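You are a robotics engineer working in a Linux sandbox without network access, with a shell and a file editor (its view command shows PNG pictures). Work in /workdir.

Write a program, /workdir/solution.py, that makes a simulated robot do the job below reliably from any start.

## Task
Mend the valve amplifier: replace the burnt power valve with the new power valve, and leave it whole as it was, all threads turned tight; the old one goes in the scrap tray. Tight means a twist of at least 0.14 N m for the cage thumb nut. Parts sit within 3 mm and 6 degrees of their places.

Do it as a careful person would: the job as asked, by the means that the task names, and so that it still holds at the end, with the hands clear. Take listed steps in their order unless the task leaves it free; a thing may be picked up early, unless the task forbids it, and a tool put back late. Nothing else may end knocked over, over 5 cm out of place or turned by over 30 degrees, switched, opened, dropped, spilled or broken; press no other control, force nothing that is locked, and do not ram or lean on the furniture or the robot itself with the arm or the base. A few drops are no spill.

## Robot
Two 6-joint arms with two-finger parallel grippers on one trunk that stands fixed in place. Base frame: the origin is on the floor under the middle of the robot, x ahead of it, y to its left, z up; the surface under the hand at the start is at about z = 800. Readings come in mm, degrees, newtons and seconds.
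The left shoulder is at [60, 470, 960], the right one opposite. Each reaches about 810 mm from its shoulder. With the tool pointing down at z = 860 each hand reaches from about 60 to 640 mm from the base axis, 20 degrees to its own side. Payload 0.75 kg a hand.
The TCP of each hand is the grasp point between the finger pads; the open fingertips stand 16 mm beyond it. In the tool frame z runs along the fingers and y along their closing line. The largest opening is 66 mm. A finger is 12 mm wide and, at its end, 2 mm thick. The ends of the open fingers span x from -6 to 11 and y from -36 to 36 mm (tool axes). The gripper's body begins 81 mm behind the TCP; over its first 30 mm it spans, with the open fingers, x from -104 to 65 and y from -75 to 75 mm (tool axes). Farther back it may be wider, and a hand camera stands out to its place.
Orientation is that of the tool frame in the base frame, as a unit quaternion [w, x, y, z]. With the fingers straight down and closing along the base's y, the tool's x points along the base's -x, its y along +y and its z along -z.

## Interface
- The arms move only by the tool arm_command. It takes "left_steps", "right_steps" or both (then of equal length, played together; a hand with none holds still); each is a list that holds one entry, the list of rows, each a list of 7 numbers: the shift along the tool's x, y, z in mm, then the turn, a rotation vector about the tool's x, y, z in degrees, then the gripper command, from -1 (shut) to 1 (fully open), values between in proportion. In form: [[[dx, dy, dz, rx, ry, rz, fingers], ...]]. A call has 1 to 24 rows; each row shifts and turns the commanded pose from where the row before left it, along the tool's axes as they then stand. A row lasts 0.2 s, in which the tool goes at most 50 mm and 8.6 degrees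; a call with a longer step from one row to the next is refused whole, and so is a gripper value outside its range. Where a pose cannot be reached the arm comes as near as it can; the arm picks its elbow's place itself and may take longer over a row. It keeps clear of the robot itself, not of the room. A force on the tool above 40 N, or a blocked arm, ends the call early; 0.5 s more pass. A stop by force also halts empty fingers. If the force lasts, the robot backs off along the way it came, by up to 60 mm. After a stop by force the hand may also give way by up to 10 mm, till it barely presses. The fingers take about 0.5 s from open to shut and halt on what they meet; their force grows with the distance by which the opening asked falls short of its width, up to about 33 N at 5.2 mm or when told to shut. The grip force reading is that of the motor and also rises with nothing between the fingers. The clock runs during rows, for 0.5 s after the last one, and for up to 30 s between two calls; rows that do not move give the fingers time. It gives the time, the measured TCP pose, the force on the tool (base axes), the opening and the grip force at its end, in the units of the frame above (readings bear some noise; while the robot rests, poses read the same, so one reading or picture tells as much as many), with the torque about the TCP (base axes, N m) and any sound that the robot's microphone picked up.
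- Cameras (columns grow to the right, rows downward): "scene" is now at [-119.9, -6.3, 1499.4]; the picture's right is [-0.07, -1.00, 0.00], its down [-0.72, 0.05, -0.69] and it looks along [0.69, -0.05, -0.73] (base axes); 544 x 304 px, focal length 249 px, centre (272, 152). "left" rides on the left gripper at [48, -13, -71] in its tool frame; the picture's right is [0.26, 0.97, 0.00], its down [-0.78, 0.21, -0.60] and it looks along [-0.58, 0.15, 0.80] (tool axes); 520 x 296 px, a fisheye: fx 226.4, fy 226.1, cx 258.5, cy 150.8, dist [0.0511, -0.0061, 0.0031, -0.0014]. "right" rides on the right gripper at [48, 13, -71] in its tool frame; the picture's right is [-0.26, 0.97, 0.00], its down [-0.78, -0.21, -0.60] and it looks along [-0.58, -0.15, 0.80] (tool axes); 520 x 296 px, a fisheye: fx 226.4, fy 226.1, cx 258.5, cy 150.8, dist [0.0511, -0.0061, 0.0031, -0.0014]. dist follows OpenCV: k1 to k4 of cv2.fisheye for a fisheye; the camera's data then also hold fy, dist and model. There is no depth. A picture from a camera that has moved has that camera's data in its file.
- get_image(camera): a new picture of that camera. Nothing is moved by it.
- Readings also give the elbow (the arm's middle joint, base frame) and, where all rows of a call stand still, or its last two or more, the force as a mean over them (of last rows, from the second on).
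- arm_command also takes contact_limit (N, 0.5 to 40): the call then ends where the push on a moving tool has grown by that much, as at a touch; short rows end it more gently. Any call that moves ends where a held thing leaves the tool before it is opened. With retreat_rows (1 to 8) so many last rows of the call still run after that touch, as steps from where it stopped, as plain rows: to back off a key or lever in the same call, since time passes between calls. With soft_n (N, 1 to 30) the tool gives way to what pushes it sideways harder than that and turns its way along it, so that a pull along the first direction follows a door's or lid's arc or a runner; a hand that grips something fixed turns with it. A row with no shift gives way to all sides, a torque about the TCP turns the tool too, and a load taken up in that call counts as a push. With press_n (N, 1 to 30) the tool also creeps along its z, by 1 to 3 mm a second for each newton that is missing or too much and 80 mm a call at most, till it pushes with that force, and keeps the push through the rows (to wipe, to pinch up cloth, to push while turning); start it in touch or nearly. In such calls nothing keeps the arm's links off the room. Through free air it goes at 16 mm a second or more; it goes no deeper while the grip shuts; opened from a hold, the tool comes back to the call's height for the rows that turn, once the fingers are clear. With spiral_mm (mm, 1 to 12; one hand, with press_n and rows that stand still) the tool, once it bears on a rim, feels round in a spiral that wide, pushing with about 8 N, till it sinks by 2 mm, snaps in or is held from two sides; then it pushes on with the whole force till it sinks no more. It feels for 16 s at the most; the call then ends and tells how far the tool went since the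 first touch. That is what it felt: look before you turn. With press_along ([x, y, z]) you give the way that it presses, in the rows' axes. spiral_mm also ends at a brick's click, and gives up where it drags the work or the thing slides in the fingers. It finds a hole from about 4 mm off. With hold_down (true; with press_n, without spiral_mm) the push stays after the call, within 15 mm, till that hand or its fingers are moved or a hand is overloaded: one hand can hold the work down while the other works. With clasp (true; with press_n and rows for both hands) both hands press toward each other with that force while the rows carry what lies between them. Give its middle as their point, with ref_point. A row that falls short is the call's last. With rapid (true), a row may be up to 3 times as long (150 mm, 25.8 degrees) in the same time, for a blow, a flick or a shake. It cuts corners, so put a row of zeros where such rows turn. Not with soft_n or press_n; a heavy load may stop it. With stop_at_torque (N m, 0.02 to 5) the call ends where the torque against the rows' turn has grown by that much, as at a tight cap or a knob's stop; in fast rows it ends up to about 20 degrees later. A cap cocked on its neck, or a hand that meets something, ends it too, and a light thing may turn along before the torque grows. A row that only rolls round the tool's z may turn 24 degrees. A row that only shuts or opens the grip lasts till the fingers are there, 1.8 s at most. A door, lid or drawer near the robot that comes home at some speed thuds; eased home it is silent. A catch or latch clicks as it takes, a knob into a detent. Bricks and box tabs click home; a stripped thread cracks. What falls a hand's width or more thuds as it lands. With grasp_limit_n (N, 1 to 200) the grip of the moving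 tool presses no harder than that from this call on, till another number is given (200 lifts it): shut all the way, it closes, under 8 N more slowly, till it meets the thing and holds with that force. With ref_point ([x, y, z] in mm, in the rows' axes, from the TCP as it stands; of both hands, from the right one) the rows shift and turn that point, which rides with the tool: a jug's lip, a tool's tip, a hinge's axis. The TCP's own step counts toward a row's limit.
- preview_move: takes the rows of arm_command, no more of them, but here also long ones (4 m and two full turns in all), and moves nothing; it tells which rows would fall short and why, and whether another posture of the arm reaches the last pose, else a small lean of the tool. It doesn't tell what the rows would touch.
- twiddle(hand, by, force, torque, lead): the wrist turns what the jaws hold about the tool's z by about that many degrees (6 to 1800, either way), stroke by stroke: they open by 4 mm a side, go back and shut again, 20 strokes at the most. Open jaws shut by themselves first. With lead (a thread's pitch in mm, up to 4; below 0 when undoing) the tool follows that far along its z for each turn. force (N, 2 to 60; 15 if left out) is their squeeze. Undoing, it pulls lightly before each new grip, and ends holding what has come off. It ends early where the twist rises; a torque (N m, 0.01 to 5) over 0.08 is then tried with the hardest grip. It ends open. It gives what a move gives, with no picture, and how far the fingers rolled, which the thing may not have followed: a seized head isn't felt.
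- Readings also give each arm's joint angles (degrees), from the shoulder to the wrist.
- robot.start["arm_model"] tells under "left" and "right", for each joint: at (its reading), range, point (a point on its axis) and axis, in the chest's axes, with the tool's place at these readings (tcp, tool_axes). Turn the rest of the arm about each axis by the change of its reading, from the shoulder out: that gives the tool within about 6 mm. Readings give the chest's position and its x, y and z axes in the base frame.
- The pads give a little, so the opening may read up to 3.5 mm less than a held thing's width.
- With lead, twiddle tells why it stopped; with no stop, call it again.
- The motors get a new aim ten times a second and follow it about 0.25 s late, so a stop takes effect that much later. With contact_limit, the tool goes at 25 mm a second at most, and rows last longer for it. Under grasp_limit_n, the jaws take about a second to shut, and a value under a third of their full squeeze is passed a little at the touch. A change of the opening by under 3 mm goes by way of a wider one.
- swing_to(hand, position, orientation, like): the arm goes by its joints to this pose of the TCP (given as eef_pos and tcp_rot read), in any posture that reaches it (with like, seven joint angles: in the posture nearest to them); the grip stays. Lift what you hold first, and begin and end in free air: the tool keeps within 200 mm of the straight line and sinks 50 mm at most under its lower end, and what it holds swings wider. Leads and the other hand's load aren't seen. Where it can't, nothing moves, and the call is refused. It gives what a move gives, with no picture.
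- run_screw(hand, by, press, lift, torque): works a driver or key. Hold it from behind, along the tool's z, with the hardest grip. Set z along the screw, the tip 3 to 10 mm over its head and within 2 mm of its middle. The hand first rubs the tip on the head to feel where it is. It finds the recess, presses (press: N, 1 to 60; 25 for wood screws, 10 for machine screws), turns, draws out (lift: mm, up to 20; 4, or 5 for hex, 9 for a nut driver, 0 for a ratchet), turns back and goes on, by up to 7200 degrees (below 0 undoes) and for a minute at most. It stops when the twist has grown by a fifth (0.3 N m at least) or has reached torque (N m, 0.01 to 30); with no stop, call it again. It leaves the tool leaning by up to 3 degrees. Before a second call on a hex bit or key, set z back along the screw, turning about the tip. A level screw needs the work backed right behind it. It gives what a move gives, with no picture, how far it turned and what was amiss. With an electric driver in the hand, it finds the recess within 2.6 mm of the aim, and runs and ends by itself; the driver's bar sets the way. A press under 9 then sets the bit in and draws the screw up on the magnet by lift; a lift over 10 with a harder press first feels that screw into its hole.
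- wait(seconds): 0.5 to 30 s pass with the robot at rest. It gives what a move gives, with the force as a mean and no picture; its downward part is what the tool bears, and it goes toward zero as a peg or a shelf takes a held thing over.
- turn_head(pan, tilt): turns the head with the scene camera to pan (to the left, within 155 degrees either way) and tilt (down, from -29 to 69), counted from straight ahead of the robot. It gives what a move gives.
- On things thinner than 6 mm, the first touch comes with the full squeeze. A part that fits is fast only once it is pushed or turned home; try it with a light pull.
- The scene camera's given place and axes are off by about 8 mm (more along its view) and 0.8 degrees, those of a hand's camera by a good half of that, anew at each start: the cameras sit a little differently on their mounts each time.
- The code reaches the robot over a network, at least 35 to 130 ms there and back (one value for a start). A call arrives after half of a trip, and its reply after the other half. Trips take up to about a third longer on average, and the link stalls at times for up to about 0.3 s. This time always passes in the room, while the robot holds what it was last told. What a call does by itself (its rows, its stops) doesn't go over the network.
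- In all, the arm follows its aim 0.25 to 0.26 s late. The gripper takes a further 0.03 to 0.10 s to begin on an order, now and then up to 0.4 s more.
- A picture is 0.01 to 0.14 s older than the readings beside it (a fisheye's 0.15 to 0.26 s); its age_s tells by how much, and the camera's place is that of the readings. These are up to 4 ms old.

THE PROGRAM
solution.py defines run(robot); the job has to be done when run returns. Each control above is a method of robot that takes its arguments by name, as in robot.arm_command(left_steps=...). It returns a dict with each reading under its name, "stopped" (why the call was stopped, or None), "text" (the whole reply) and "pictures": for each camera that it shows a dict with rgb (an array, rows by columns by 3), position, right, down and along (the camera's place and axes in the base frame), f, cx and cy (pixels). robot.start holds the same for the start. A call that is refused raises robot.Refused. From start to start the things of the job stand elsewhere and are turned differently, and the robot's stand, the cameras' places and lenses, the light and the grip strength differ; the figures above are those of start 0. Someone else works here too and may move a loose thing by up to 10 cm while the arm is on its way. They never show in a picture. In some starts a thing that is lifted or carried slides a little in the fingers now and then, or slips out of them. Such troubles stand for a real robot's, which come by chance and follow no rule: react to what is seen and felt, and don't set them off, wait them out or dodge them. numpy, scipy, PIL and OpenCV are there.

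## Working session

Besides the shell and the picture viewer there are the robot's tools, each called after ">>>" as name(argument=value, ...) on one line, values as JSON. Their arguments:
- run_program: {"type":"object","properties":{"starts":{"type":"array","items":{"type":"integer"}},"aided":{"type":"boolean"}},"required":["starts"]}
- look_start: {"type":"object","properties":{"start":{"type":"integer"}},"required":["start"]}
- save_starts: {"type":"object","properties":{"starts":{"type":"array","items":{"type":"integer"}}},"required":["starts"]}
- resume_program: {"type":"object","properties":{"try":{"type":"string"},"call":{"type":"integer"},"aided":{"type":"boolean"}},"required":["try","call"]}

Start 0 reads:
clock: 0.0
left_eef_pos: [319.1, 154.8, 1045.4]
left_tcp_rot: [-0.003, 0.001, 1.0, 0.004]
left_wrist_force: [-0.4, 0.6, -0.7]
left_torque: [-0.01, 0.02, 0.01]
left_opening: 66.1
left_grip_force: 0.0
left_joint angles: [50.6, 9.8, 0.0, 80.2, 0.0, 90.5, 50.5]
left_elbow: [130.1, 385.0, 1245.2]
right_eef_pos: [276.1, -90.1, 1084.3]
right_tcp_rot: [-0.003, 0.0, 1.0, -0.005]
right_wrist_force: [-1.0, -0.7, 0.5]
right_torque: [-0.01, 0.0, 0.01]
right_opening: 66.1
right_grip_force: 0.0
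right_joint angles: [60.4, 16.9, 0.0, 62.6, 0.1, 101.1, 60.3]
right_elbow: [131.0, -345.0, 1230.0]
chest position: [-0.1, -0.0, 960.2]
chest axes: [[1.0, 0.0, 0.0], [0.0, 1.0, 0.0], [0.0, 0.0, 1.0]]
head pan, tilt: [-4.1, 46.5]
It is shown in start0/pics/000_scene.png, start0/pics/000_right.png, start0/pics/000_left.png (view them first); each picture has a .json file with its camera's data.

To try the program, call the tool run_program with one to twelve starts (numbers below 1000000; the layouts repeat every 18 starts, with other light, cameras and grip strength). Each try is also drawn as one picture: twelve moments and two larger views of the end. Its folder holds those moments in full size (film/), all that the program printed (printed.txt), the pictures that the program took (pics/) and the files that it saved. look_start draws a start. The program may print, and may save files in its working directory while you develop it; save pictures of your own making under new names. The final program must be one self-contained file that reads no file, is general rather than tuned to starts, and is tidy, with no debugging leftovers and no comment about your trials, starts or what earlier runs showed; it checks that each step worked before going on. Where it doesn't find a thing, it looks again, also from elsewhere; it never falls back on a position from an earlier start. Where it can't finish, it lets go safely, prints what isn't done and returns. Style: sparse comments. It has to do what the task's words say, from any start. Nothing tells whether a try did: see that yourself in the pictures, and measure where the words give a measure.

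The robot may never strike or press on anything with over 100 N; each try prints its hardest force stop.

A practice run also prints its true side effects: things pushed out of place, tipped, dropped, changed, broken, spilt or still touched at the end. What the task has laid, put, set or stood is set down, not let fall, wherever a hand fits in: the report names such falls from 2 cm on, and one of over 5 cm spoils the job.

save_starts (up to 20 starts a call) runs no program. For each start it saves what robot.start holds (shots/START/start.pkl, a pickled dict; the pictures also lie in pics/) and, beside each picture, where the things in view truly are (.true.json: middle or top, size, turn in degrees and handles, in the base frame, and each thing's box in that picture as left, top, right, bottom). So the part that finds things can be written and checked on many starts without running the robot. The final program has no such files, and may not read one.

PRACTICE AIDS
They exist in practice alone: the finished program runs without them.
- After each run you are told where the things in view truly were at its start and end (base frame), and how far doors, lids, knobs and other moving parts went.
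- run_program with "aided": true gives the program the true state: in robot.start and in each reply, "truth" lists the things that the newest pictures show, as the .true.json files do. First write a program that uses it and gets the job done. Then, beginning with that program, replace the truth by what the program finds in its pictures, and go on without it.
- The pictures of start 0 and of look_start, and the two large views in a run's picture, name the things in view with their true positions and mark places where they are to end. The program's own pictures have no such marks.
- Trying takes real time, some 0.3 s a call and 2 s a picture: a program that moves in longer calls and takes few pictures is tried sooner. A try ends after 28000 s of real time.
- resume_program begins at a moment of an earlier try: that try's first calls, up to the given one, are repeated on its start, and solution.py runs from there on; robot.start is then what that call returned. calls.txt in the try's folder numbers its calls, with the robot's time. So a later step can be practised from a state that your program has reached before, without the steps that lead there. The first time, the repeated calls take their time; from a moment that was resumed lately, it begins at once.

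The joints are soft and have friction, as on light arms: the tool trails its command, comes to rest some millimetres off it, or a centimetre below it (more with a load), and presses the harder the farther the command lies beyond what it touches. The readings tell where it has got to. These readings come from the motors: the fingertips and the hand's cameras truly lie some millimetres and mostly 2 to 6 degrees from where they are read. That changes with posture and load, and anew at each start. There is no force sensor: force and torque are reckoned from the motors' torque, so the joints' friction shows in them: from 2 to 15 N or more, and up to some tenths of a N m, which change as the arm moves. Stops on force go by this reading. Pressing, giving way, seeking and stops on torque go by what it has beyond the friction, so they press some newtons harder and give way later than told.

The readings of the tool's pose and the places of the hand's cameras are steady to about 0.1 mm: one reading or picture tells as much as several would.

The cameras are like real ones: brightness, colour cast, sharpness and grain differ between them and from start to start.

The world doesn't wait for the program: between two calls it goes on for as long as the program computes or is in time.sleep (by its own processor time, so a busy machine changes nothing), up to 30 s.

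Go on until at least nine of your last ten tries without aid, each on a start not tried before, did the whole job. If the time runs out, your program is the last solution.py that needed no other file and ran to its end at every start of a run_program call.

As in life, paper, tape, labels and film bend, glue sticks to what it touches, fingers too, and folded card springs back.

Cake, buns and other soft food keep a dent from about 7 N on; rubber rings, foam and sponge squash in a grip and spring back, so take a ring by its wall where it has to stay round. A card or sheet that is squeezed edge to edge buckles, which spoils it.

```bash
cd /workdir; ls -laR . | head -60; cat start0/pics/*.json; nproc; free -g; python3 -V
```

```text
.:
total 16
drwxr-xr-x  4 agent agent 4096 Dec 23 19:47 .
drwxr-xr-x 22 root  root  4096 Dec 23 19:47 ..
drwxr-xr-x  2 agent agent 4096 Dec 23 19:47 pics
drwxr-xr-x  3 agent agent 4096 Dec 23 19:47 start0

./pics:
total 8
drwxr-xr-x 2 agent agent 4096 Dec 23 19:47 .
drwxr-xr-x 4 agent agent 4096 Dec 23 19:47 ..

./start0:
total 12
drwxr-xr-x 3 agent agent 4096 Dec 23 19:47 .
drwxr-xr-x 4 agent agent 4096 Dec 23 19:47 ..
drwxr-xr-x 2 agent agent 4096 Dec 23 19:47 pics

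./start0/pics:
total 736
drwxr-xr-x 2 agent agent   4096 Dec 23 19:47 .
drwxr-xr-x 3 agent agent   4096 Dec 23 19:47 ..
-rw-r--r-- 1 agent agent    273 Jan  1  1970 000_left.json
-rw-r--r-- 1 agent agent 266345 Jan  1  1970 000_left.png
-rw-r--r-- 1 agent agent    275 Jan  1  1970 000_right.json
-rw-r--r-- 1 agent agent 221406 Jan  1  1970 000_right.png
-rw-r--r-- 1 agent agent    197 Jan  1  1970 000_scene.json
-rw-r--r-- 1 agent agent 235134 Jan  1  1970 000_scene.png
{"position": [272.1, 142.1, 1116.7], "right": [-0.2566, 0.9665, 0.0087], "down": [0.7786, 0.2014, 0.5944], "along": [0.5727, 0.1594, -0.8042], "f": 226.4, "cx": 258.5, "cy": 150.8, "fy": 226.1, "dist": [0.0511, -0.0061, 0.0031, -0.0014], "model": "fisheye", "age_s": 0.232}{"position": [228.6, -76.6, 1155.3], "right": [0.2537, 0.9673, -0.0116], "down": [0.7797, -0.1973, 0.5942], "along": [0.5725, -0.1598, -0.8042], "f": 226.4, "cx": 258.5, "cy": 150.8, "fy": 226.1, "dist": [0.0511, -0.0061, 0.0031, -0.0014], "model": "fisheye", "age_s": 0.198}{"position": [-119.9, -6.3, 1499.4], "right": [-0.0721, -0.9974, 0.0], "down": [-0.7235, 0.0523, -0.6884], "along": [0.6866, -0.0496, -0.7254], "f": 249.0, "cx": 272.0, "cy": 152.0, "age_s": 0.087}2
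               total        used        free      shared  buff/cache   available
Mem:               3           0           3           0           0           3
Swap:              0           0           0
Python 3.13.15
```

View /workdir/start0/pics/000_scene.png

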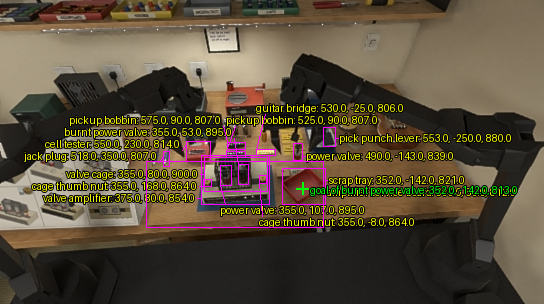

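View /workdir/start0/pics/000_right.png

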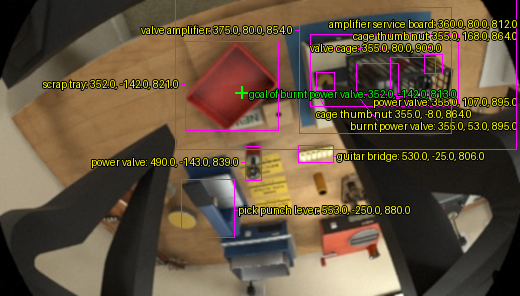

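View /workdir/start0/pics/000_left.png

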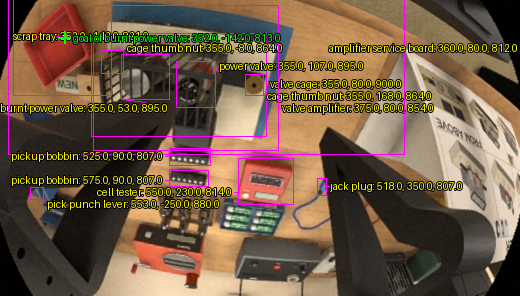

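>>> save_starts(starts=[0,1,2,3,4,5,6,7,8,9,10,11,12,13,14,15,16,17])

```text
shots/0: start.pkl, pics/000_scene.true.json, pics/000_right.true.json, pics/000_left.true.json
shots/1: start.pkl, pics/000_scene.true.json, pics/000_right.true.json, pics/000_left.true.json
shots/2: start.pkl, pics/000_scene.true.json, pics/000_right.true.json, pics/000_left.true.json
shots/3: start.pkl, pics/000_scene.true.json, pics/000_right.true.json, pics/000_left.true.json
shots/4: start.pkl, pics/000_scene.true.json, pics/000_right.true.json, pics/000_left.true.json
shots/5: start.pkl, pics/000_scene.true.json, pics/000_right.true.json, pics/000_left.true.json
shots/6: start.pkl, pics/000_scene.true.json, pics/000_right.true.json, pics/000_left.true.json
shots/7: start.pkl, pics/000_scene.true.json, pics/000_right.true.json, pics/000_left.true.json
shots/8: start.pkl, pics/000_scene.true.json, pics/000_right.true.json, pics/000_left.true.json
shots/9: start.pkl, pics/000_scene.true.json, pics/000_right.true.json, pics/000_left.true.json
shots/10: start.pkl, pics/000_scene.true.json, pics/000_right.true.json, pics/000_left.true.json
shots/11: start.pkl, pics/000_scene.true.json, pics/000_right.true.json, pics/000_left.true.json
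shots/12: start.pkl, pics/000_scene.true.json, pics/000_right.true.json, pics/000_left.true.json
shots/13: start.pkl, pics/000_scene.true.json, pics/000_right.true.json, pics/000_left.true.json
shots/14: start.pkl, pics/000_scene.true.json, pics/000_right.true.json, pics/000_left.true.json
shots/15: start.pkl, pics/000_scene.true.json, pics/000_right.true.json, pics/000_left.true.json
shots/16: start.pkl, pics/000_scene.true.json, pics/000_right.true.json, pics/000_left.true.json
shots/17: start.pkl, pics/000_scene.true.json, pics/000_right.true.json, pics/000_left.true.json
```

>>> look_start(start=1)

```text
clock: 0.0
left_eef_pos: [320.6, 328.0, 1131.5]
left_tcp_rot: [-0.004, 0.0, 1.0, 0.003]
left_wrist_force: [-0.5, 0.0, 0.4]
left_torque: [0.01, -0.04, 0.01]
left_opening: 66.0
left_grip_force: 0.0
left_joint angles: [28.6, -10.1, 0.0, 87.5, 0.0, 103.2, 28.6]
left_elbow: [64.8, 467.0, 1266.1]
right_eef_pos: [396.0, -471.0, 1037.2]
right_tcp_rot: [-0.003, 0.0, 1.0, -0.001]
right_wrist_force: [-0.1, 1.1, 0.2]
right_torque: [-0.02, -0.03, 0.01]
right_opening: 66.0
right_grip_force: 0.1
right_joint angles: [-0.1, -3.9, 0.0, 99.0, -0.1, 85.4, -0.2]
right_elbow: [98.9, -470.0, 1263.0]
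chest position: [0.0, -0.1, 960.0]
chest axes: [[1.0, 0.0, 0.0], [0.0, 1.0, 0.0], [0.0, 0.0, 1.0]]
head pan, tilt: [-2.2, 52.8]
pictures: runs/002_start1/pics/000_scene.png, runs/002_start1/pics/000_right.png, runs/002_start1/pics/000_left.png
```

```bash
cd /workdir; ls shots/0 shots/0/pics; python3 -c "
import pickle
d=pickle.load(open('shots/0/start.pkl','rb'))
for k,v in d.items():
    if k=='pictures':
        for c,p in v.items(): print(c,{a:(b if a!='rgb' else b.shape) for a,b in p.items()})
    else: print(k,repr(v))
"; cat shots/0/pics/000_scene.true.json; pip list 2>/dev/null
```

```text
shots/0:
pics
start.pkl

shots/0/pics:
000_left.json
000_left.png
000_left.true.json
000_right.json
000_right.png
000_right.true.json
000_scene.json
000_scene.png
000_scene.true.json
stopped None
text 'clock: 0.0\nleft_eef_pos: [319.1, 154.8, 1045.4]\nleft_tcp_rot: [-0.003, 0.001, 1.0, 0.004]\nleft_wrist_force: [-0.4, 0.6, -0.7]\nleft_torque: [-0.01, 0.02, 0.01]\nleft_opening: 66.1\nleft_grip_force: 0.0\nleft_joint angles: [50.6, 9.8, 0.0, 80.2, 0.0, 90.5, 50.5]\nleft_elbow: [130.1, 385.0, 1245.2]\nright_eef_pos: [276.1, -90.1, 1084.3]\nright_tcp_rot: [-0.003, 0.0, 1.0, -0.005]\nright_wrist_force: [-1.0, -0.7, 0.5]\nright_torque: [-0.01, 0.0, 0.01]\nright_opening: 66.1\nright_grip_force: 0.0\nright_joint angles: [60.4, 16.9, 0.0, 62.6, 0.1, 101.1, 60.3]\nright_elbow: [131.0, -345.0, 1230.0]\nchest position: [-0.1, -0.0, 960.2]\nchest axes: [[1.0, 0.0, 0.0], [0.0, 1.0, 0.0], [0.0, 0.0, 1.0]]\nhead pan, tilt: [-4.1, 46.5]'
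clock 0.0
left_eef_pos [319.1, 154.8, 1045.4]
left_tcp_rot [-0.003, 0.001, 1.0, 0.004]
left_wrist_force [-0.4, 0.6, -0.7]
left_torque [-0.01, 0.02, 0.01]
left_opening 66.1
left_grip_force 0.0
left_joint angles [50.6, 9.8, 0.0, 80.2, 0.0, 90.5, 50.5]
left_elbow [130.1, 385.0, 1245.2]
right_eef_pos [276.1, -90.1, 1084.3]
right_tcp_rot [-0.003, 0.0, 1.0, -0.005]
right_wrist_force [-1.0, -0.7, 0.5]
right_torque [-0.01, 0.0, 0.01]
right_opening 66.1
right_grip_force 0.0
right_joint angles [60.4, 16.9, 0.0, 62.6, 0.1, 101.1, 60.3]
right_elbow [131.0, -345.0, 1230.0]
chest position [-0.1, -0.0, 960.2]
chest axes [[1.0, 0.0, 0.0], [0.0, 1.0, 0.0], [0.0, 0.0, 1.0]]
head pan, tilt [-4.1, 46.5]
scene {'position': array([-119.9,   -6.3, 1499.4]), 'right': array([-0.0721, -0.9974,  0.    ]), 'down': array([-0.7235,  0.0523, -0.6884]), 'along': array([ 0.6866, -0.0496, -0.7254]), 'f': 249.0, 'cx': 272.0, 'cy': 152.0, 'age_s': 0.087, 'rgb': (304, 544, 3)}
right {'position': array([ 228.6,  -76.6, 1155.3]), 'right': array([ 0.2537,  0.9673, -0.0116]), 'down': array([ 0.7797, -0.1973,  0.5942]), 'along': array([ 0.5725, -0.1598, -0.8042]), 'f': 226.4, 'cx': 258.5, 'cy': 150.8, 'fy': 226.1, 'dist': array([ 0.0511, -0.0061,  0.0031, -0.0014]), 'model': 'fisheye', 'age_s': 0.198, 'rgb': (296, 520, 3)}
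left {'position': array([ 272.1,  142.1, 1116.7]), 'right': array([-0.2566,  0.9665,  0.0087]), 'down': array([0.7786, 0.2014, 0.5944]), 'along': array([ 0.5727,  0.1594, -0.8042]), 'f': 226.4, 'cx': 258.5, 'cy': 150.8, 'fy': 226.1, 'dist': array([ 0.0511, -0.0061,  0.0031, -0.0014]), 'model': 'fisheye', 'age_s': 0.232, 'rgb': (296, 520, 3)}
arm_model {'left': {'at': [50.61, 9.82, 0.01, 80.22, -0.03, 90.52, 50.47], 'range': [[-175.0, 175.0], [-104.0, 70.0], [0.0, 0.0], [2.0, 178.0], [-175.0, 175.0], [-105.0, 126.0], [-175.0, 175.0]], 'point': [[60.0, 470.0, -48.0], [60.0, 470.0, 0.0], [60.0, 470.0, 0.0], [129.7, 385.1, 285.4], [256.6, 230.5, 285.3], [320.1, 153.3, 285.2], [319.5, 154.1, 180.5]], 'axis': [[0.0, 0.0, -1.0], [0.7728, 0.6346, 0.0], [0.0, 0.0, 0.0], [0.7728, 0.6346, 0.0], [-0.6346, 0.7728, 0.0008], [0.7728, 0.6346, 0.0005], [0.0059, -0.0079, 1.0]], 'slides': [False, False, False, False, False, False, False], 'tcp': [319.0, 154.8, 85.5], 'tool_axes': [[-1.0, 0.0016, 0.0051], [0.0016, 1.0, 0.0079], [-0.0051, 0.0079, -1.0]]}, 'right': {'at': [60.38, 16.92, 0.0, 62.65, 0.06, 101.12, 60.34], 'range': [[-175.0, 175.0], [-104.0, 70.0], [0.0, 0.0], [2.0, 178.0], [-175.0, 175.0], [-105.0, 126.0], [-175.0, 175.0]], 'point': [[60.0, -470.0, -48.1], [60.0, -470.0, 0.0], [60.0, -470.0, 0.0], [131.3, -344.6, 269.7], [228.5, -173.6, 305.9], [277.1, -88.1, 324.0], [276.4, -89.1, 219.3]], 'axis': [[0.0, 0.0, 1.0], [-0.8693, 0.4943, 0.0], [0.0, 0.0, 0.0], [-0.8693, 0.4943, 0.0], [0.4861, 0.855, 0.1811], [-0.8694, 0.4941, 0.001], [-0.0067, -0.0099, -0.9999]], 'slides': [False, False, False, False, False, False, False], 'tcp': [275.9, -90.1, 124.3], 'tool_axes': [[-1.0, -0.0001, 0.006], [-0.0001, 1.0, -0.0099], [-0.006, -0.0099, -0.9999]]}}
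{"time_s": 0.0, "things": [{"name": "valve cage", "centre": [355.0, 80.0, 900.0], "size": [200.0, 52.0, 94.0], "yaw": -90.0, "tilt": 0, "foot_top_z": [853.0, 947.0], "box": [204, 157, 267, 191]}, {"name": "power valve", "centre": [355.0, 107.0, 895.0], "size": [30.0, 30.0, 79.0], "yaw": -90.0, "tilt": 0, "foot_top_z": [855.0, 934.0], "box": [220, 165, 231, 185]}, {"name": "power valve", "centre": [490.0, -143.0, 839.0], "size": [30.0, 30.0, 79.0], "yaw": 159.0, "tilt": 0, "foot_top_z": [800.0, 879.0], "box": [293, 143, 302, 160]}, {"name": "cage thumb nut", "centre": [355.0, 168.0, 864.0], "size": [22.0, 22.0, 14.0], "yaw": -90.0, "tilt": 0, "foot_top_z": [857.0, 871.0], "box": [203, 179, 211, 186]}, {"name": "cage thumb nut", "centre": [355.0, -8.0, 864.0], "size": [22.0, 22.0, 14.0], "yaw": -90.0, "tilt": 0, "foot_top_z": [857.0, 871.0], "box": [259, 175, 266, 183]}, {"name": "burnt power valve", "centre": [355.0, 53.0, 895.0], "size": [30.0, 30.0, 79.0], "yaw": -90.0, "tilt": 0, "foot_top_z": [855.0, 934.0], "box": [238, 164, 248, 184]}, {"name": "scrap tray", "top": [352.0, -142.0, 813.0], "size": [110.0, 80.0], "yaw": 121.0}, {"name": "valve amplifier", "centre": [375.0, 80.0, 854.0], "size": [210.0, 132.0, 90.0], "yaw": -90.0, "tilt": 0, "foot_top_z": [809.0, 899.0], "box": [201, 155, 269, 204]}, {"name": "amplifier service board", "centre": [360.0, 80.0, 812.0], "size": [540.0, 220.0, 25.0], "yaw": -90.0, "tilt": 0, "foot_top_z": [800.0, 825.0], "box": [146, 161, 323, 227]}, {"name": "scrap tray", "centre": [352.0, -142.0, 821.0], "size": [120.0, 90.0, 25.0], "yaw": 121.0, "tilt": 0, "foot_top_z": [809.0, 834.0], "box": [282, 168, 325, 204]}, {"name": "pickup bobbin", "centre": [525.0, 90.0, 807.0], "size": [70.0, 18.0, 14.0], "yaw": -87.0, "tilt": 0, "foot_top_z":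 [800.0, 814.0], "box": [226, 151, 245, 157]}, {"name": "cell tester", "centre": [550.0, 230.0, 814.0], "size": [85.0, 90.0, 28.0], "yaw": -90.0, "tilt": 0, "foot_top_z": [800.0, 828.0], "box": [186, 141, 210, 161]}, {"name": "pickup bobbin", "centre": [575.0, 90.0, 807.0], "size": [70.0, 18.0, 14.0], "yaw": -88.0, "tilt": 0, "foot_top_z": [800.0, 814.0], "box": [227, 142, 245, 149]}, {"name": "guitar bridge", "centre": [530.0, -25.0, 806.0], "size": [70.0, 22.0, 13.0], "yaw": -90.0, "tilt": 0, "foot_top_z": [800.0, 813.0], "box": [256, 149, 275, 155]}, {"name": "jack plug", "centre": [518.0, 350.0, 807.0], "size": [14.0, 14.0, 62.0], "yaw": -90.0, "tilt": 90, "foot_top_z": [800.0, 814.0], "box": [163, 151, 169, 166]}, {"name": "pick punch lever", "centre": [553.0, -250.0, 880.0], "handles": [[495.0, -250.0, 890.0]], "moves": "turns", "axis": [0.0, -1.0, 0.0], "pivot": [645.0, -250.0, 878.0], "now": -0.0, "shut_open": [0.0, 10.0], "box": [323, 127, 335, 146]}]}
```

```bash
cd /workdir; mkdir -p tmp; cat > up.py <<'E'
import sys
from PIL import Image
# up.py in out scale [l t r b]
im=Image.open(sys.argv[1]).convert('RGB')
s=float(sys.argv[3])
if len(sys.argv)>4: im=im.crop(tuple(int(x) for x in sys.argv[4:8]))
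im.resize((int(im.width*s),int(im.height*s)),Image.LANCZOS).save(sys.argv[2])
E
python3 up.py shots/0/pics/000_scene.png tmp/a.png 3; python3 up.py shots/0/pics/000_left.png tmp/b.png 3; python3 up.py shots/0/pics/000_right.png tmp/c.png 3
python3 - <<'E'
import json,glob
for s in range(18):
    T={}
    seen=[]
    for c in ('scene','left','right'):
        for t in json.load(open(f'shots/{s}/pics/000_{c}.true.json'))['things']:
            k=(t['name'],tuple(t.get('centre',t.get('top'))))
            if k not in [x[0] for x in seen]: seen.append((k,t))
    print('start',s)
    for k,t in seen:
        if any(w in t['name'] for w in ('valve','nut','tray','board')) and 'centre' in t: print('   ',t['name'],t['centre'],t['size'],t['yaw'])
E
```

```text
start 0
    valve cage [355.0, 80.0, 900.0] [200.0, 52.0, 94.0] -90.0
    power valve [355.0, 107.0, 895.0] [30.0, 30.0, 79.0] -90.0
    power valve [490.0, -143.0, 839.0] [30.0, 30.0, 79.0] 159.0
    cage thumb nut [355.0, 168.0, 864.0] [22.0, 22.0, 14.0] -90.0
    cage thumb nut [355.0, -8.0, 864.0] [22.0, 22.0, 14.0] -90.0
    burnt power valve [355.0, 53.0, 895.0] [30.0, 30.0, 79.0] -90.0
    valve amplifier [375.0, 80.0, 854.0] [210.0, 132.0, 90.0] -90.0
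    amplifier service board [360.0, 80.0, 812.0] [540.0, 220.0, 25.0] -90.0
    scrap tray [352.0, -142.0, 821.0] [120.0, 90.0, 25.0] 121.0
start 1
    valve cage [405.0, 180.0, 900.0] [200.0, 52.0, 94.0] -90.0
    power valve [405.0, 207.0, 895.0] [30.0, 30.0, 79.0] -90.0
    power valve [326.0, 260.0, 824.0] [30.0, 30.0, 79.0] -135.0
    cage thumb nut [405.0, 268.0, 864.0] [22.0, 22.0, 14.0] -90.0
    cage thumb nut [405.0, 92.0, 864.0] [22.0, 22.0, 14.0] -90.0
    burnt power valve [405.0, 153.0, 895.0] [30.0, 30.0, 79.0] -90.0
    valve amplifier [425.0, 180.0, 854.0] [210.0, 132.0, 90.0] -90.0
    amplifier service board [410.0, 180.0, 812.0] [540.0, 220.0, 25.0] -90.0
start 2
    valve cage [355.0, 30.0, 900.0] [200.0, 52.0, 94.0] -90.0
    power valve [355.0, 57.0, 895.0] [30.0, 30.0, 79.0] -90.0
    power valve [411.0, -200.0, 823.0] [30.0, 30.0, 79.0] 170.0
    cage thumb nut [355.0, 118.0, 864.0] [22.0, 22.0, 14.0] -90.0
    cage thumb nut [355.0, -58.0, 864.0] [22.0, 22.0, 14.0] -90.0
    burnt power valve [355.0, 3.0, 895.0] [30.0, 30.0, 79.0] -90.0
    valve amplifier [375.0, 30.0, 854.0] [210.0, 132.0, 90.0] -90.0
    scrap tray [320.0, -170.0, 821.0] [120.0, 90.0, 25.0] -90.0
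    amplifier service board [360.0, 30.0, 812.0] [540.0, 220.0, 25.0] -90.0
start 3
    valve cage [405.0, 130.0, 900.0] [200.0, 52.0, 94.0] -90.0
    power valve [405.0, 157.0, 895.0] [30.0, 30.0, 79.0] -90.0
    power valve [325.0, 37.0, 824.0] [30.0, 30.0, 79.0] -171.0
    cage thumb nut [405.0, 218.0, 864.0] [22.0, 22.0, 14.0] -90.0
    cage thumb nut [405.0, 42.0, 864.0] [22.0, 22.0, 14.0] -90.0
    burnt power valve [405.0, 103.0, 895.0] [30.0, 30.0, 79.0] -90.0
    valve amplifier [425.0, 130.0, 854.0] [210.0, 132.0, 90.0] -90.0
    scrap tray [370.0, -70.0, 821.0] [120.0, 90.0, 25.0] -90.0
    amplifier service board [410.0, 130.0, 812.0] [540.0, 220.0, 25.0] -90.0
start 4
    valve cage [355.0, 80.0, 900.0] [200.0, 52.0, 94.0] -90.0
    power valve [355.0, 107.0, 895.0] [30.0, 30.0, 79.0] -90.0
    power valve [330.0, 229.0, 824.0] [30.0, 30.0, 79.0] 81.0
    cage thumb nut [355.0, 168.0, 864.0] [22.0, 22.0, 14.0] -90.0
    cage thumb nut [355.0, -8.0, 864.0] [22.0, 22.0, 14.0] -90.0
    burnt power valve [355.0, 53.0, 895.0] [30.0, 30.0, 79.0] -90.0
    valve amplifier [375.0, 80.0, 854.0] [210.0, 132.0, 90.0] -90.0
    scrap tray [381.0, -160.0, 821.0] [120.0, 90.0, 25.0] 6.0
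    amplifier service board [360.0, 80.0, 812.0] [540.0, 220.0, 25.0] -90.0
start 5
    valve cage [405.0, -20.0, 900.0] [200.0, 52.0, 94.0] -90.0
    power valve [405.0, 7.0, 895.0] [30.0, 30.0, 79.0] -90.0
    power valve [316.0, 12.0, 824.0] [30.0, 30.0, 79.0] -171.0
    cage thumb nut [405.0, 68.0, 864.0] [22.0, 22.0, 14.0] -90.0
    cage thumb nut [405.0, -108.0, 864.0] [22.0, 22.0, 14.0] -90.0
    burnt power valve [405.0, -47.0, 895.0] [30.0, 30.0, 79.0] -90.0
    valve amplifier [425.0, -20.0, 854.0] [210.0, 132.0, 90.0] -90.0
    amplifier service board [410.0, -20.0, 812.0] [540.0, 220.0, 25.0] -90.0
    scrap tray [370.0, -220.0, 821.0] [120.0, 90.0, 25.0] -90.0
start 6
    valve cage [355.0, 80.0, 900.0] [200.0, 52.0, 94.0] -90.0
    power valve [355.0, 107.0, 895.0] [30.0, 30.0, 79.0] -90.0
    power valve [490.0, -17.0, 839.0] [30.0, 30.0, 79.0] 122.0
    cage thumb nut [355.0, 168.0, 864.0] [22.0, 22.0, 14.0] -90.0
    cage thumb nut [355.0, -8.0, 864.0] [22.0, 22.0, 14.0] -90.0
    burnt power valve [355.0, 53.0, 895.0] [30.0, 30.0, 79.0] -90.0
    scrap tray [320.0, -120.0, 821.0] [120.0, 90.0, 25.0] -90.0
    valve amplifier [375.0, 80.0, 854.0] [210.0, 132.0, 90.0] -90.0
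    amplifier service board [360.0, 80.0, 812.0] [540.0, 220.0, 25.0] -90.0
start 7
    valve cage [355.0, 80.0, 900.0] [200.0, 52.0, 94.0] -90.0
    power valve [355.0, 107.0, 895.0] [30.0, 30.0, 79.0] -90.0
    power valve [486.0, -18.0, 839.0] [30.0, 30.0, 79.0] 144.0
    cage thumb nut [355.0, 168.0, 864.0] [22.0, 22.0, 14.0] -90.0
    cage thumb nut [355.0, -8.0, 864.0] [22.0, 22.0, 14.0] -90.0
    burnt power valve [355.0, 53.0, 895.0] [30.0, 30.0, 79.0] -90.0
    scrap tray [327.0, -126.0, 821.0] [120.0, 90.0, 25.0] -79.0
    valve amplifier [375.0, 80.0, 854.0] [210.0, 132.0, 90.0] -90.0
    amplifier service board [360.0, 80.0, 812.0] [540.0, 220.0, 25.0] -90.0
start 8
    valve cage [355.0, 80.0, 900.0] [200.0, 52.0, 94.0] -90.0
    power valve [355.0, 107.0, 895.0] [30.0, 30.0, 79.0] -90.0
    power valve [492.0, -74.0, 819.0] [30.0, 30.0, 79.0] 72.0
    cage thumb nut [355.0, 168.0, 864.0] [22.0, 22.0, 14.0] -90.0
    cage thumb nut [355.0, -8.0, 864.0] [22.0, 22.0, 14.0] -90.0
    burnt power valve [355.0, 53.0, 895.0] [30.0, 30.0, 79.0] -90.0
    scrap tray [320.0, -120.0, 821.0] [120.0, 90.0, 25.0] -90.0
    valve amplifier [375.0, 80.0, 854.0] [210.0, 132.0, 90.0] -90.0
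    amplifier service board [360.0, 80.0, 812.0] [540.0, 220.0, 25.0] -90.0
start 9
    valve cage [355.0, 180.0, 900.0] [200.0, 52.0, 94.0] -90.0
    power valve [355.0, 207.0, 895.0] [30.0, 30.0, 79.0] -90.0
    power valve [521.0, 14.0, 815.0] [30.0, 30.0, 79.0] 27.0
    cage thumb nut [355.0, 268.0, 864.0] [22.0, 22.0, 14.0] -90.0
    cage thumb nut [355.0, 92.0, 864.0] [22.0, 22.0, 14.0] -90.0
    burnt power valve [355.0, 153.0, 895.0] [30.0, 30.0, 79.0] -90.0
    scrap tray [320.0, -20.0, 821.0] [120.0, 90.0, 25.0] -90.0
    valve amplifier [375.0, 180.0, 854.0] [210.0, 132.0, 90.0] -90.0
    amplifier service board [360.0, 180.0, 812.0] [540.0, 220.0, 25.0] -90.0
start 10
    valve cage [405.0, 30.0, 900.0] [200.0, 52.0, 94.0] -90.0
    power valve [405.0, 57.0, 895.0] [30.0, 30.0, 79.0] -90.0
    power valve [543.0, -180.0, 839.0] [30.0, 30.0, 79.0] 102.0
    cage thumb nut [405.0, 118.0, 864.0] [22.0, 22.0, 14.0] -90.0
    cage thumb nut [405.0, -58.0, 864.0] [22.0, 22.0, 14.0] -90.0
    burnt power valve [405.0, 3.0, 895.0] [30.0, 30.0, 79.0] -90.0
    valve amplifier [425.0, 30.0, 854.0] [210.0, 132.0, 90.0] -90.0
    scrap tray [370.0, -170.0, 821.0] [120.0, 90.0, 25.0] -90.0
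    amplifier service board [410.0, 30.0, 812.0] [540.0, 220.0, 25.0] -90.0
start 11
    valve cage [355.0, 80.0, 900.0] [200.0, 52.0, 94.0] -90.0
    power valve [355.0, 107.0, 895.0] [30.0, 30.0, 79.0] -90.0
    power valve [267.0, 84.0, 823.0] [30.0, 30.0, 79.0] -97.0
    cage thumb nut [355.0, 168.0, 864.0] [22.0, 22.0, 14.0] -90.0
    cage thumb nut [355.0, -8.0, 864.0] [22.0, 22.0, 14.0] -90.0
    burnt power valve [355.0, 53.0, 895.0] [30.0, 30.0, 79.0] -90.0
    scrap tray [320.0, -120.0, 821.0] [120.0, 90.0, 25.0] -90.0
    valve amplifier [375.0, 80.0, 854.0] [210.0, 132.0, 90.0] -90.0
    amplifier service board [360.0, 80.0, 812.0] [540.0, 220.0, 25.0] -90.0
start 12
    valve cage [455.0, 180.0, 900.0] [200.0, 52.0, 94.0] -90.0
    power valve [455.0, 207.0, 895.0] [30.0, 30.0, 79.0] -90.0
    power valve [674.0, -59.0, 815.0] [30.0, 30.0, 79.0] -9.0
    cage thumb nut [455.0, 268.0, 864.0] [22.0, 22.0, 14.0] -90.0
    cage thumb nut [455.0, 92.0, 864.0] [22.0, 22.0, 14.0] -90.0
    burnt power valve [455.0, 153.0, 895.0] [30.0, 30.0, 79.0] -90.0
    scrap tray [427.0, -31.0, 821.0] [120.0, 90.0, 25.0] 47.0
    valve amplifier [475.0, 180.0, 854.0] [210.0, 132.0, 90.0] -90.0
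    amplifier service board [460.0, 180.0, 812.0] [540.0, 220.0, 25.0] -90.0
start 13
    valve cage [355.0, 80.0, 900.0] [200.0, 52.0, 94.0] -90.0
    power valve [355.0, 107.0, 895.0] [30.0, 30.0, 79.0] -90.0
    power valve [482.0, 9.0, 839.0] [30.0, 30.0, 79.0] 127.0
    cage thumb nut [355.0, 168.0, 864.0] [22.0, 22.0, 14.0] -90.0
    cage thumb nut [355.0, -8.0, 864.0] [22.0, 22.0, 14.0] -90.0
    burnt power valve [355.0, 53.0, 895.0] [30.0, 30.0, 79.0] -90.0
    scrap tray [320.0, -120.0, 821.0] [120.0, 90.0, 25.0] -90.0
    valve amplifier [375.0, 80.0, 854.0] [210.0, 132.0, 90.0] -90.0
    amplifier service board [360.0, 80.0, 812.0] [540.0, 220.0, 25.0] -90.0
start 14
    valve cage [355.0, 30.0, 900.0] [200.0, 52.0, 94.0] -90.0
    power valve [355.0, 57.0, 895.0] [30.0, 30.0, 79.0] -90.0
    power valve [271.0, -18.0, 824.0] [30.0, 30.0, 79.0] 16.0
    cage thumb nut [355.0, 118.0, 864.0] [22.0, 22.0, 14.0] -90.0
    cage thumb nut [355.0, -58.0, 864.0] [22.0, 22.0, 14.0] -90.0
    burnt power valve [355.0, 3.0, 895.0] [30.0, 30.0, 79.0] -90.0
    scrap tray [320.0, -170.0, 821.0] [120.0, 90.0, 25.0] -90.0
    valve amplifier [375.0, 30.0, 854.0] [210.0, 132.0, 90.0] -90.0
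    amplifier service board [360.0, 30.0, 812.0] [540.0, 220.0, 25.0] -90.0
start 15
    valve cage [405.0, 30.0, 900.0] [200.0, 52.0, 94.0] -90.0
    power valve [405.0, 57.0, 895.0] [30.0, 30.0, 79.0] -90.0
    power valve [318.0, 157.0, 823.0] [30.0, 30.0, 79.0] -91.0
    cage thumb nut [405.0, 118.0, 864.0] [22.0, 22.0, 14.0] -90.0
    cage thumb nut [405.0, -58.0, 864.0] [22.0, 22.0, 14.0] -90.0
    burnt power valve [405.0, 3.0, 895.0] [30.0, 30.0, 79.0] -90.0
    scrap tray [370.0, -170.0, 821.0] [120.0, 90.0, 25.0] -90.0
    valve amplifier [425.0, 30.0, 854.0] [210.0, 132.0, 90.0] -90.0
    amplifier service board [410.0, 30.0, 812.0] [540.0, 220.0, 25.0] -90.0
start 16
    valve cage [355.0, 30.0, 900.0] [200.0, 52.0, 94.0] -90.0
    power valve [355.0, 57.0, 895.0] [30.0, 30.0, 79.0] -90.0
    power valve [505.0, -159.0, 839.0] [30.0, 30.0, 79.0] 62.0
    cage thumb nut [355.0, 118.0, 864.0] [22.0, 22.0, 14.0] -90.0
    cage thumb nut [355.0, -58.0, 864.0] [22.0, 22.0, 14.0] -90.0
    burnt power valve [355.0, 3.0, 895.0] [30.0, 30.0, 79.0] -90.0
    scrap tray [320.0, -170.0, 821.0] [120.0, 90.0, 25.0] -90.0
    valve amplifier [375.0, 30.0, 854.0] [210.0, 132.0, 90.0] -90.0
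    amplifier service board [360.0, 30.0, 812.0] [540.0, 220.0, 25.0] -90.0
start 17
    valve cage [355.0, -20.0, 900.0] [200.0, 52.0, 94.0] -90.0
    power valve [355.0, 7.0, 895.0] [30.0, 30.0, 79.0] -90.0
    power valve [460.0, -193.0, 824.0] [30.0, 30.0, 79.0] -19.0
    cage thumb nut [355.0, 68.0, 864.0] [22.0, 22.0, 14.0] -90.0
    cage thumb nut [355.0, -108.0, 864.0] [22.0, 22.0, 14.0] -90.0
    burnt power valve [355.0, -47.0, 895.0] [30.0, 30.0, 79.0] -90.0
    valve amplifier [375.0, -20.0, 854.0] [210.0, 132.0, 90.0] -90.0
    amplifier service board [360.0, -20.0, 812.0] [540.0, 220.0, 25.0] -90.0
    scrap tray [321.0, -205.0, 821.0] [120.0, 90.0, 25.0] 97.0
```

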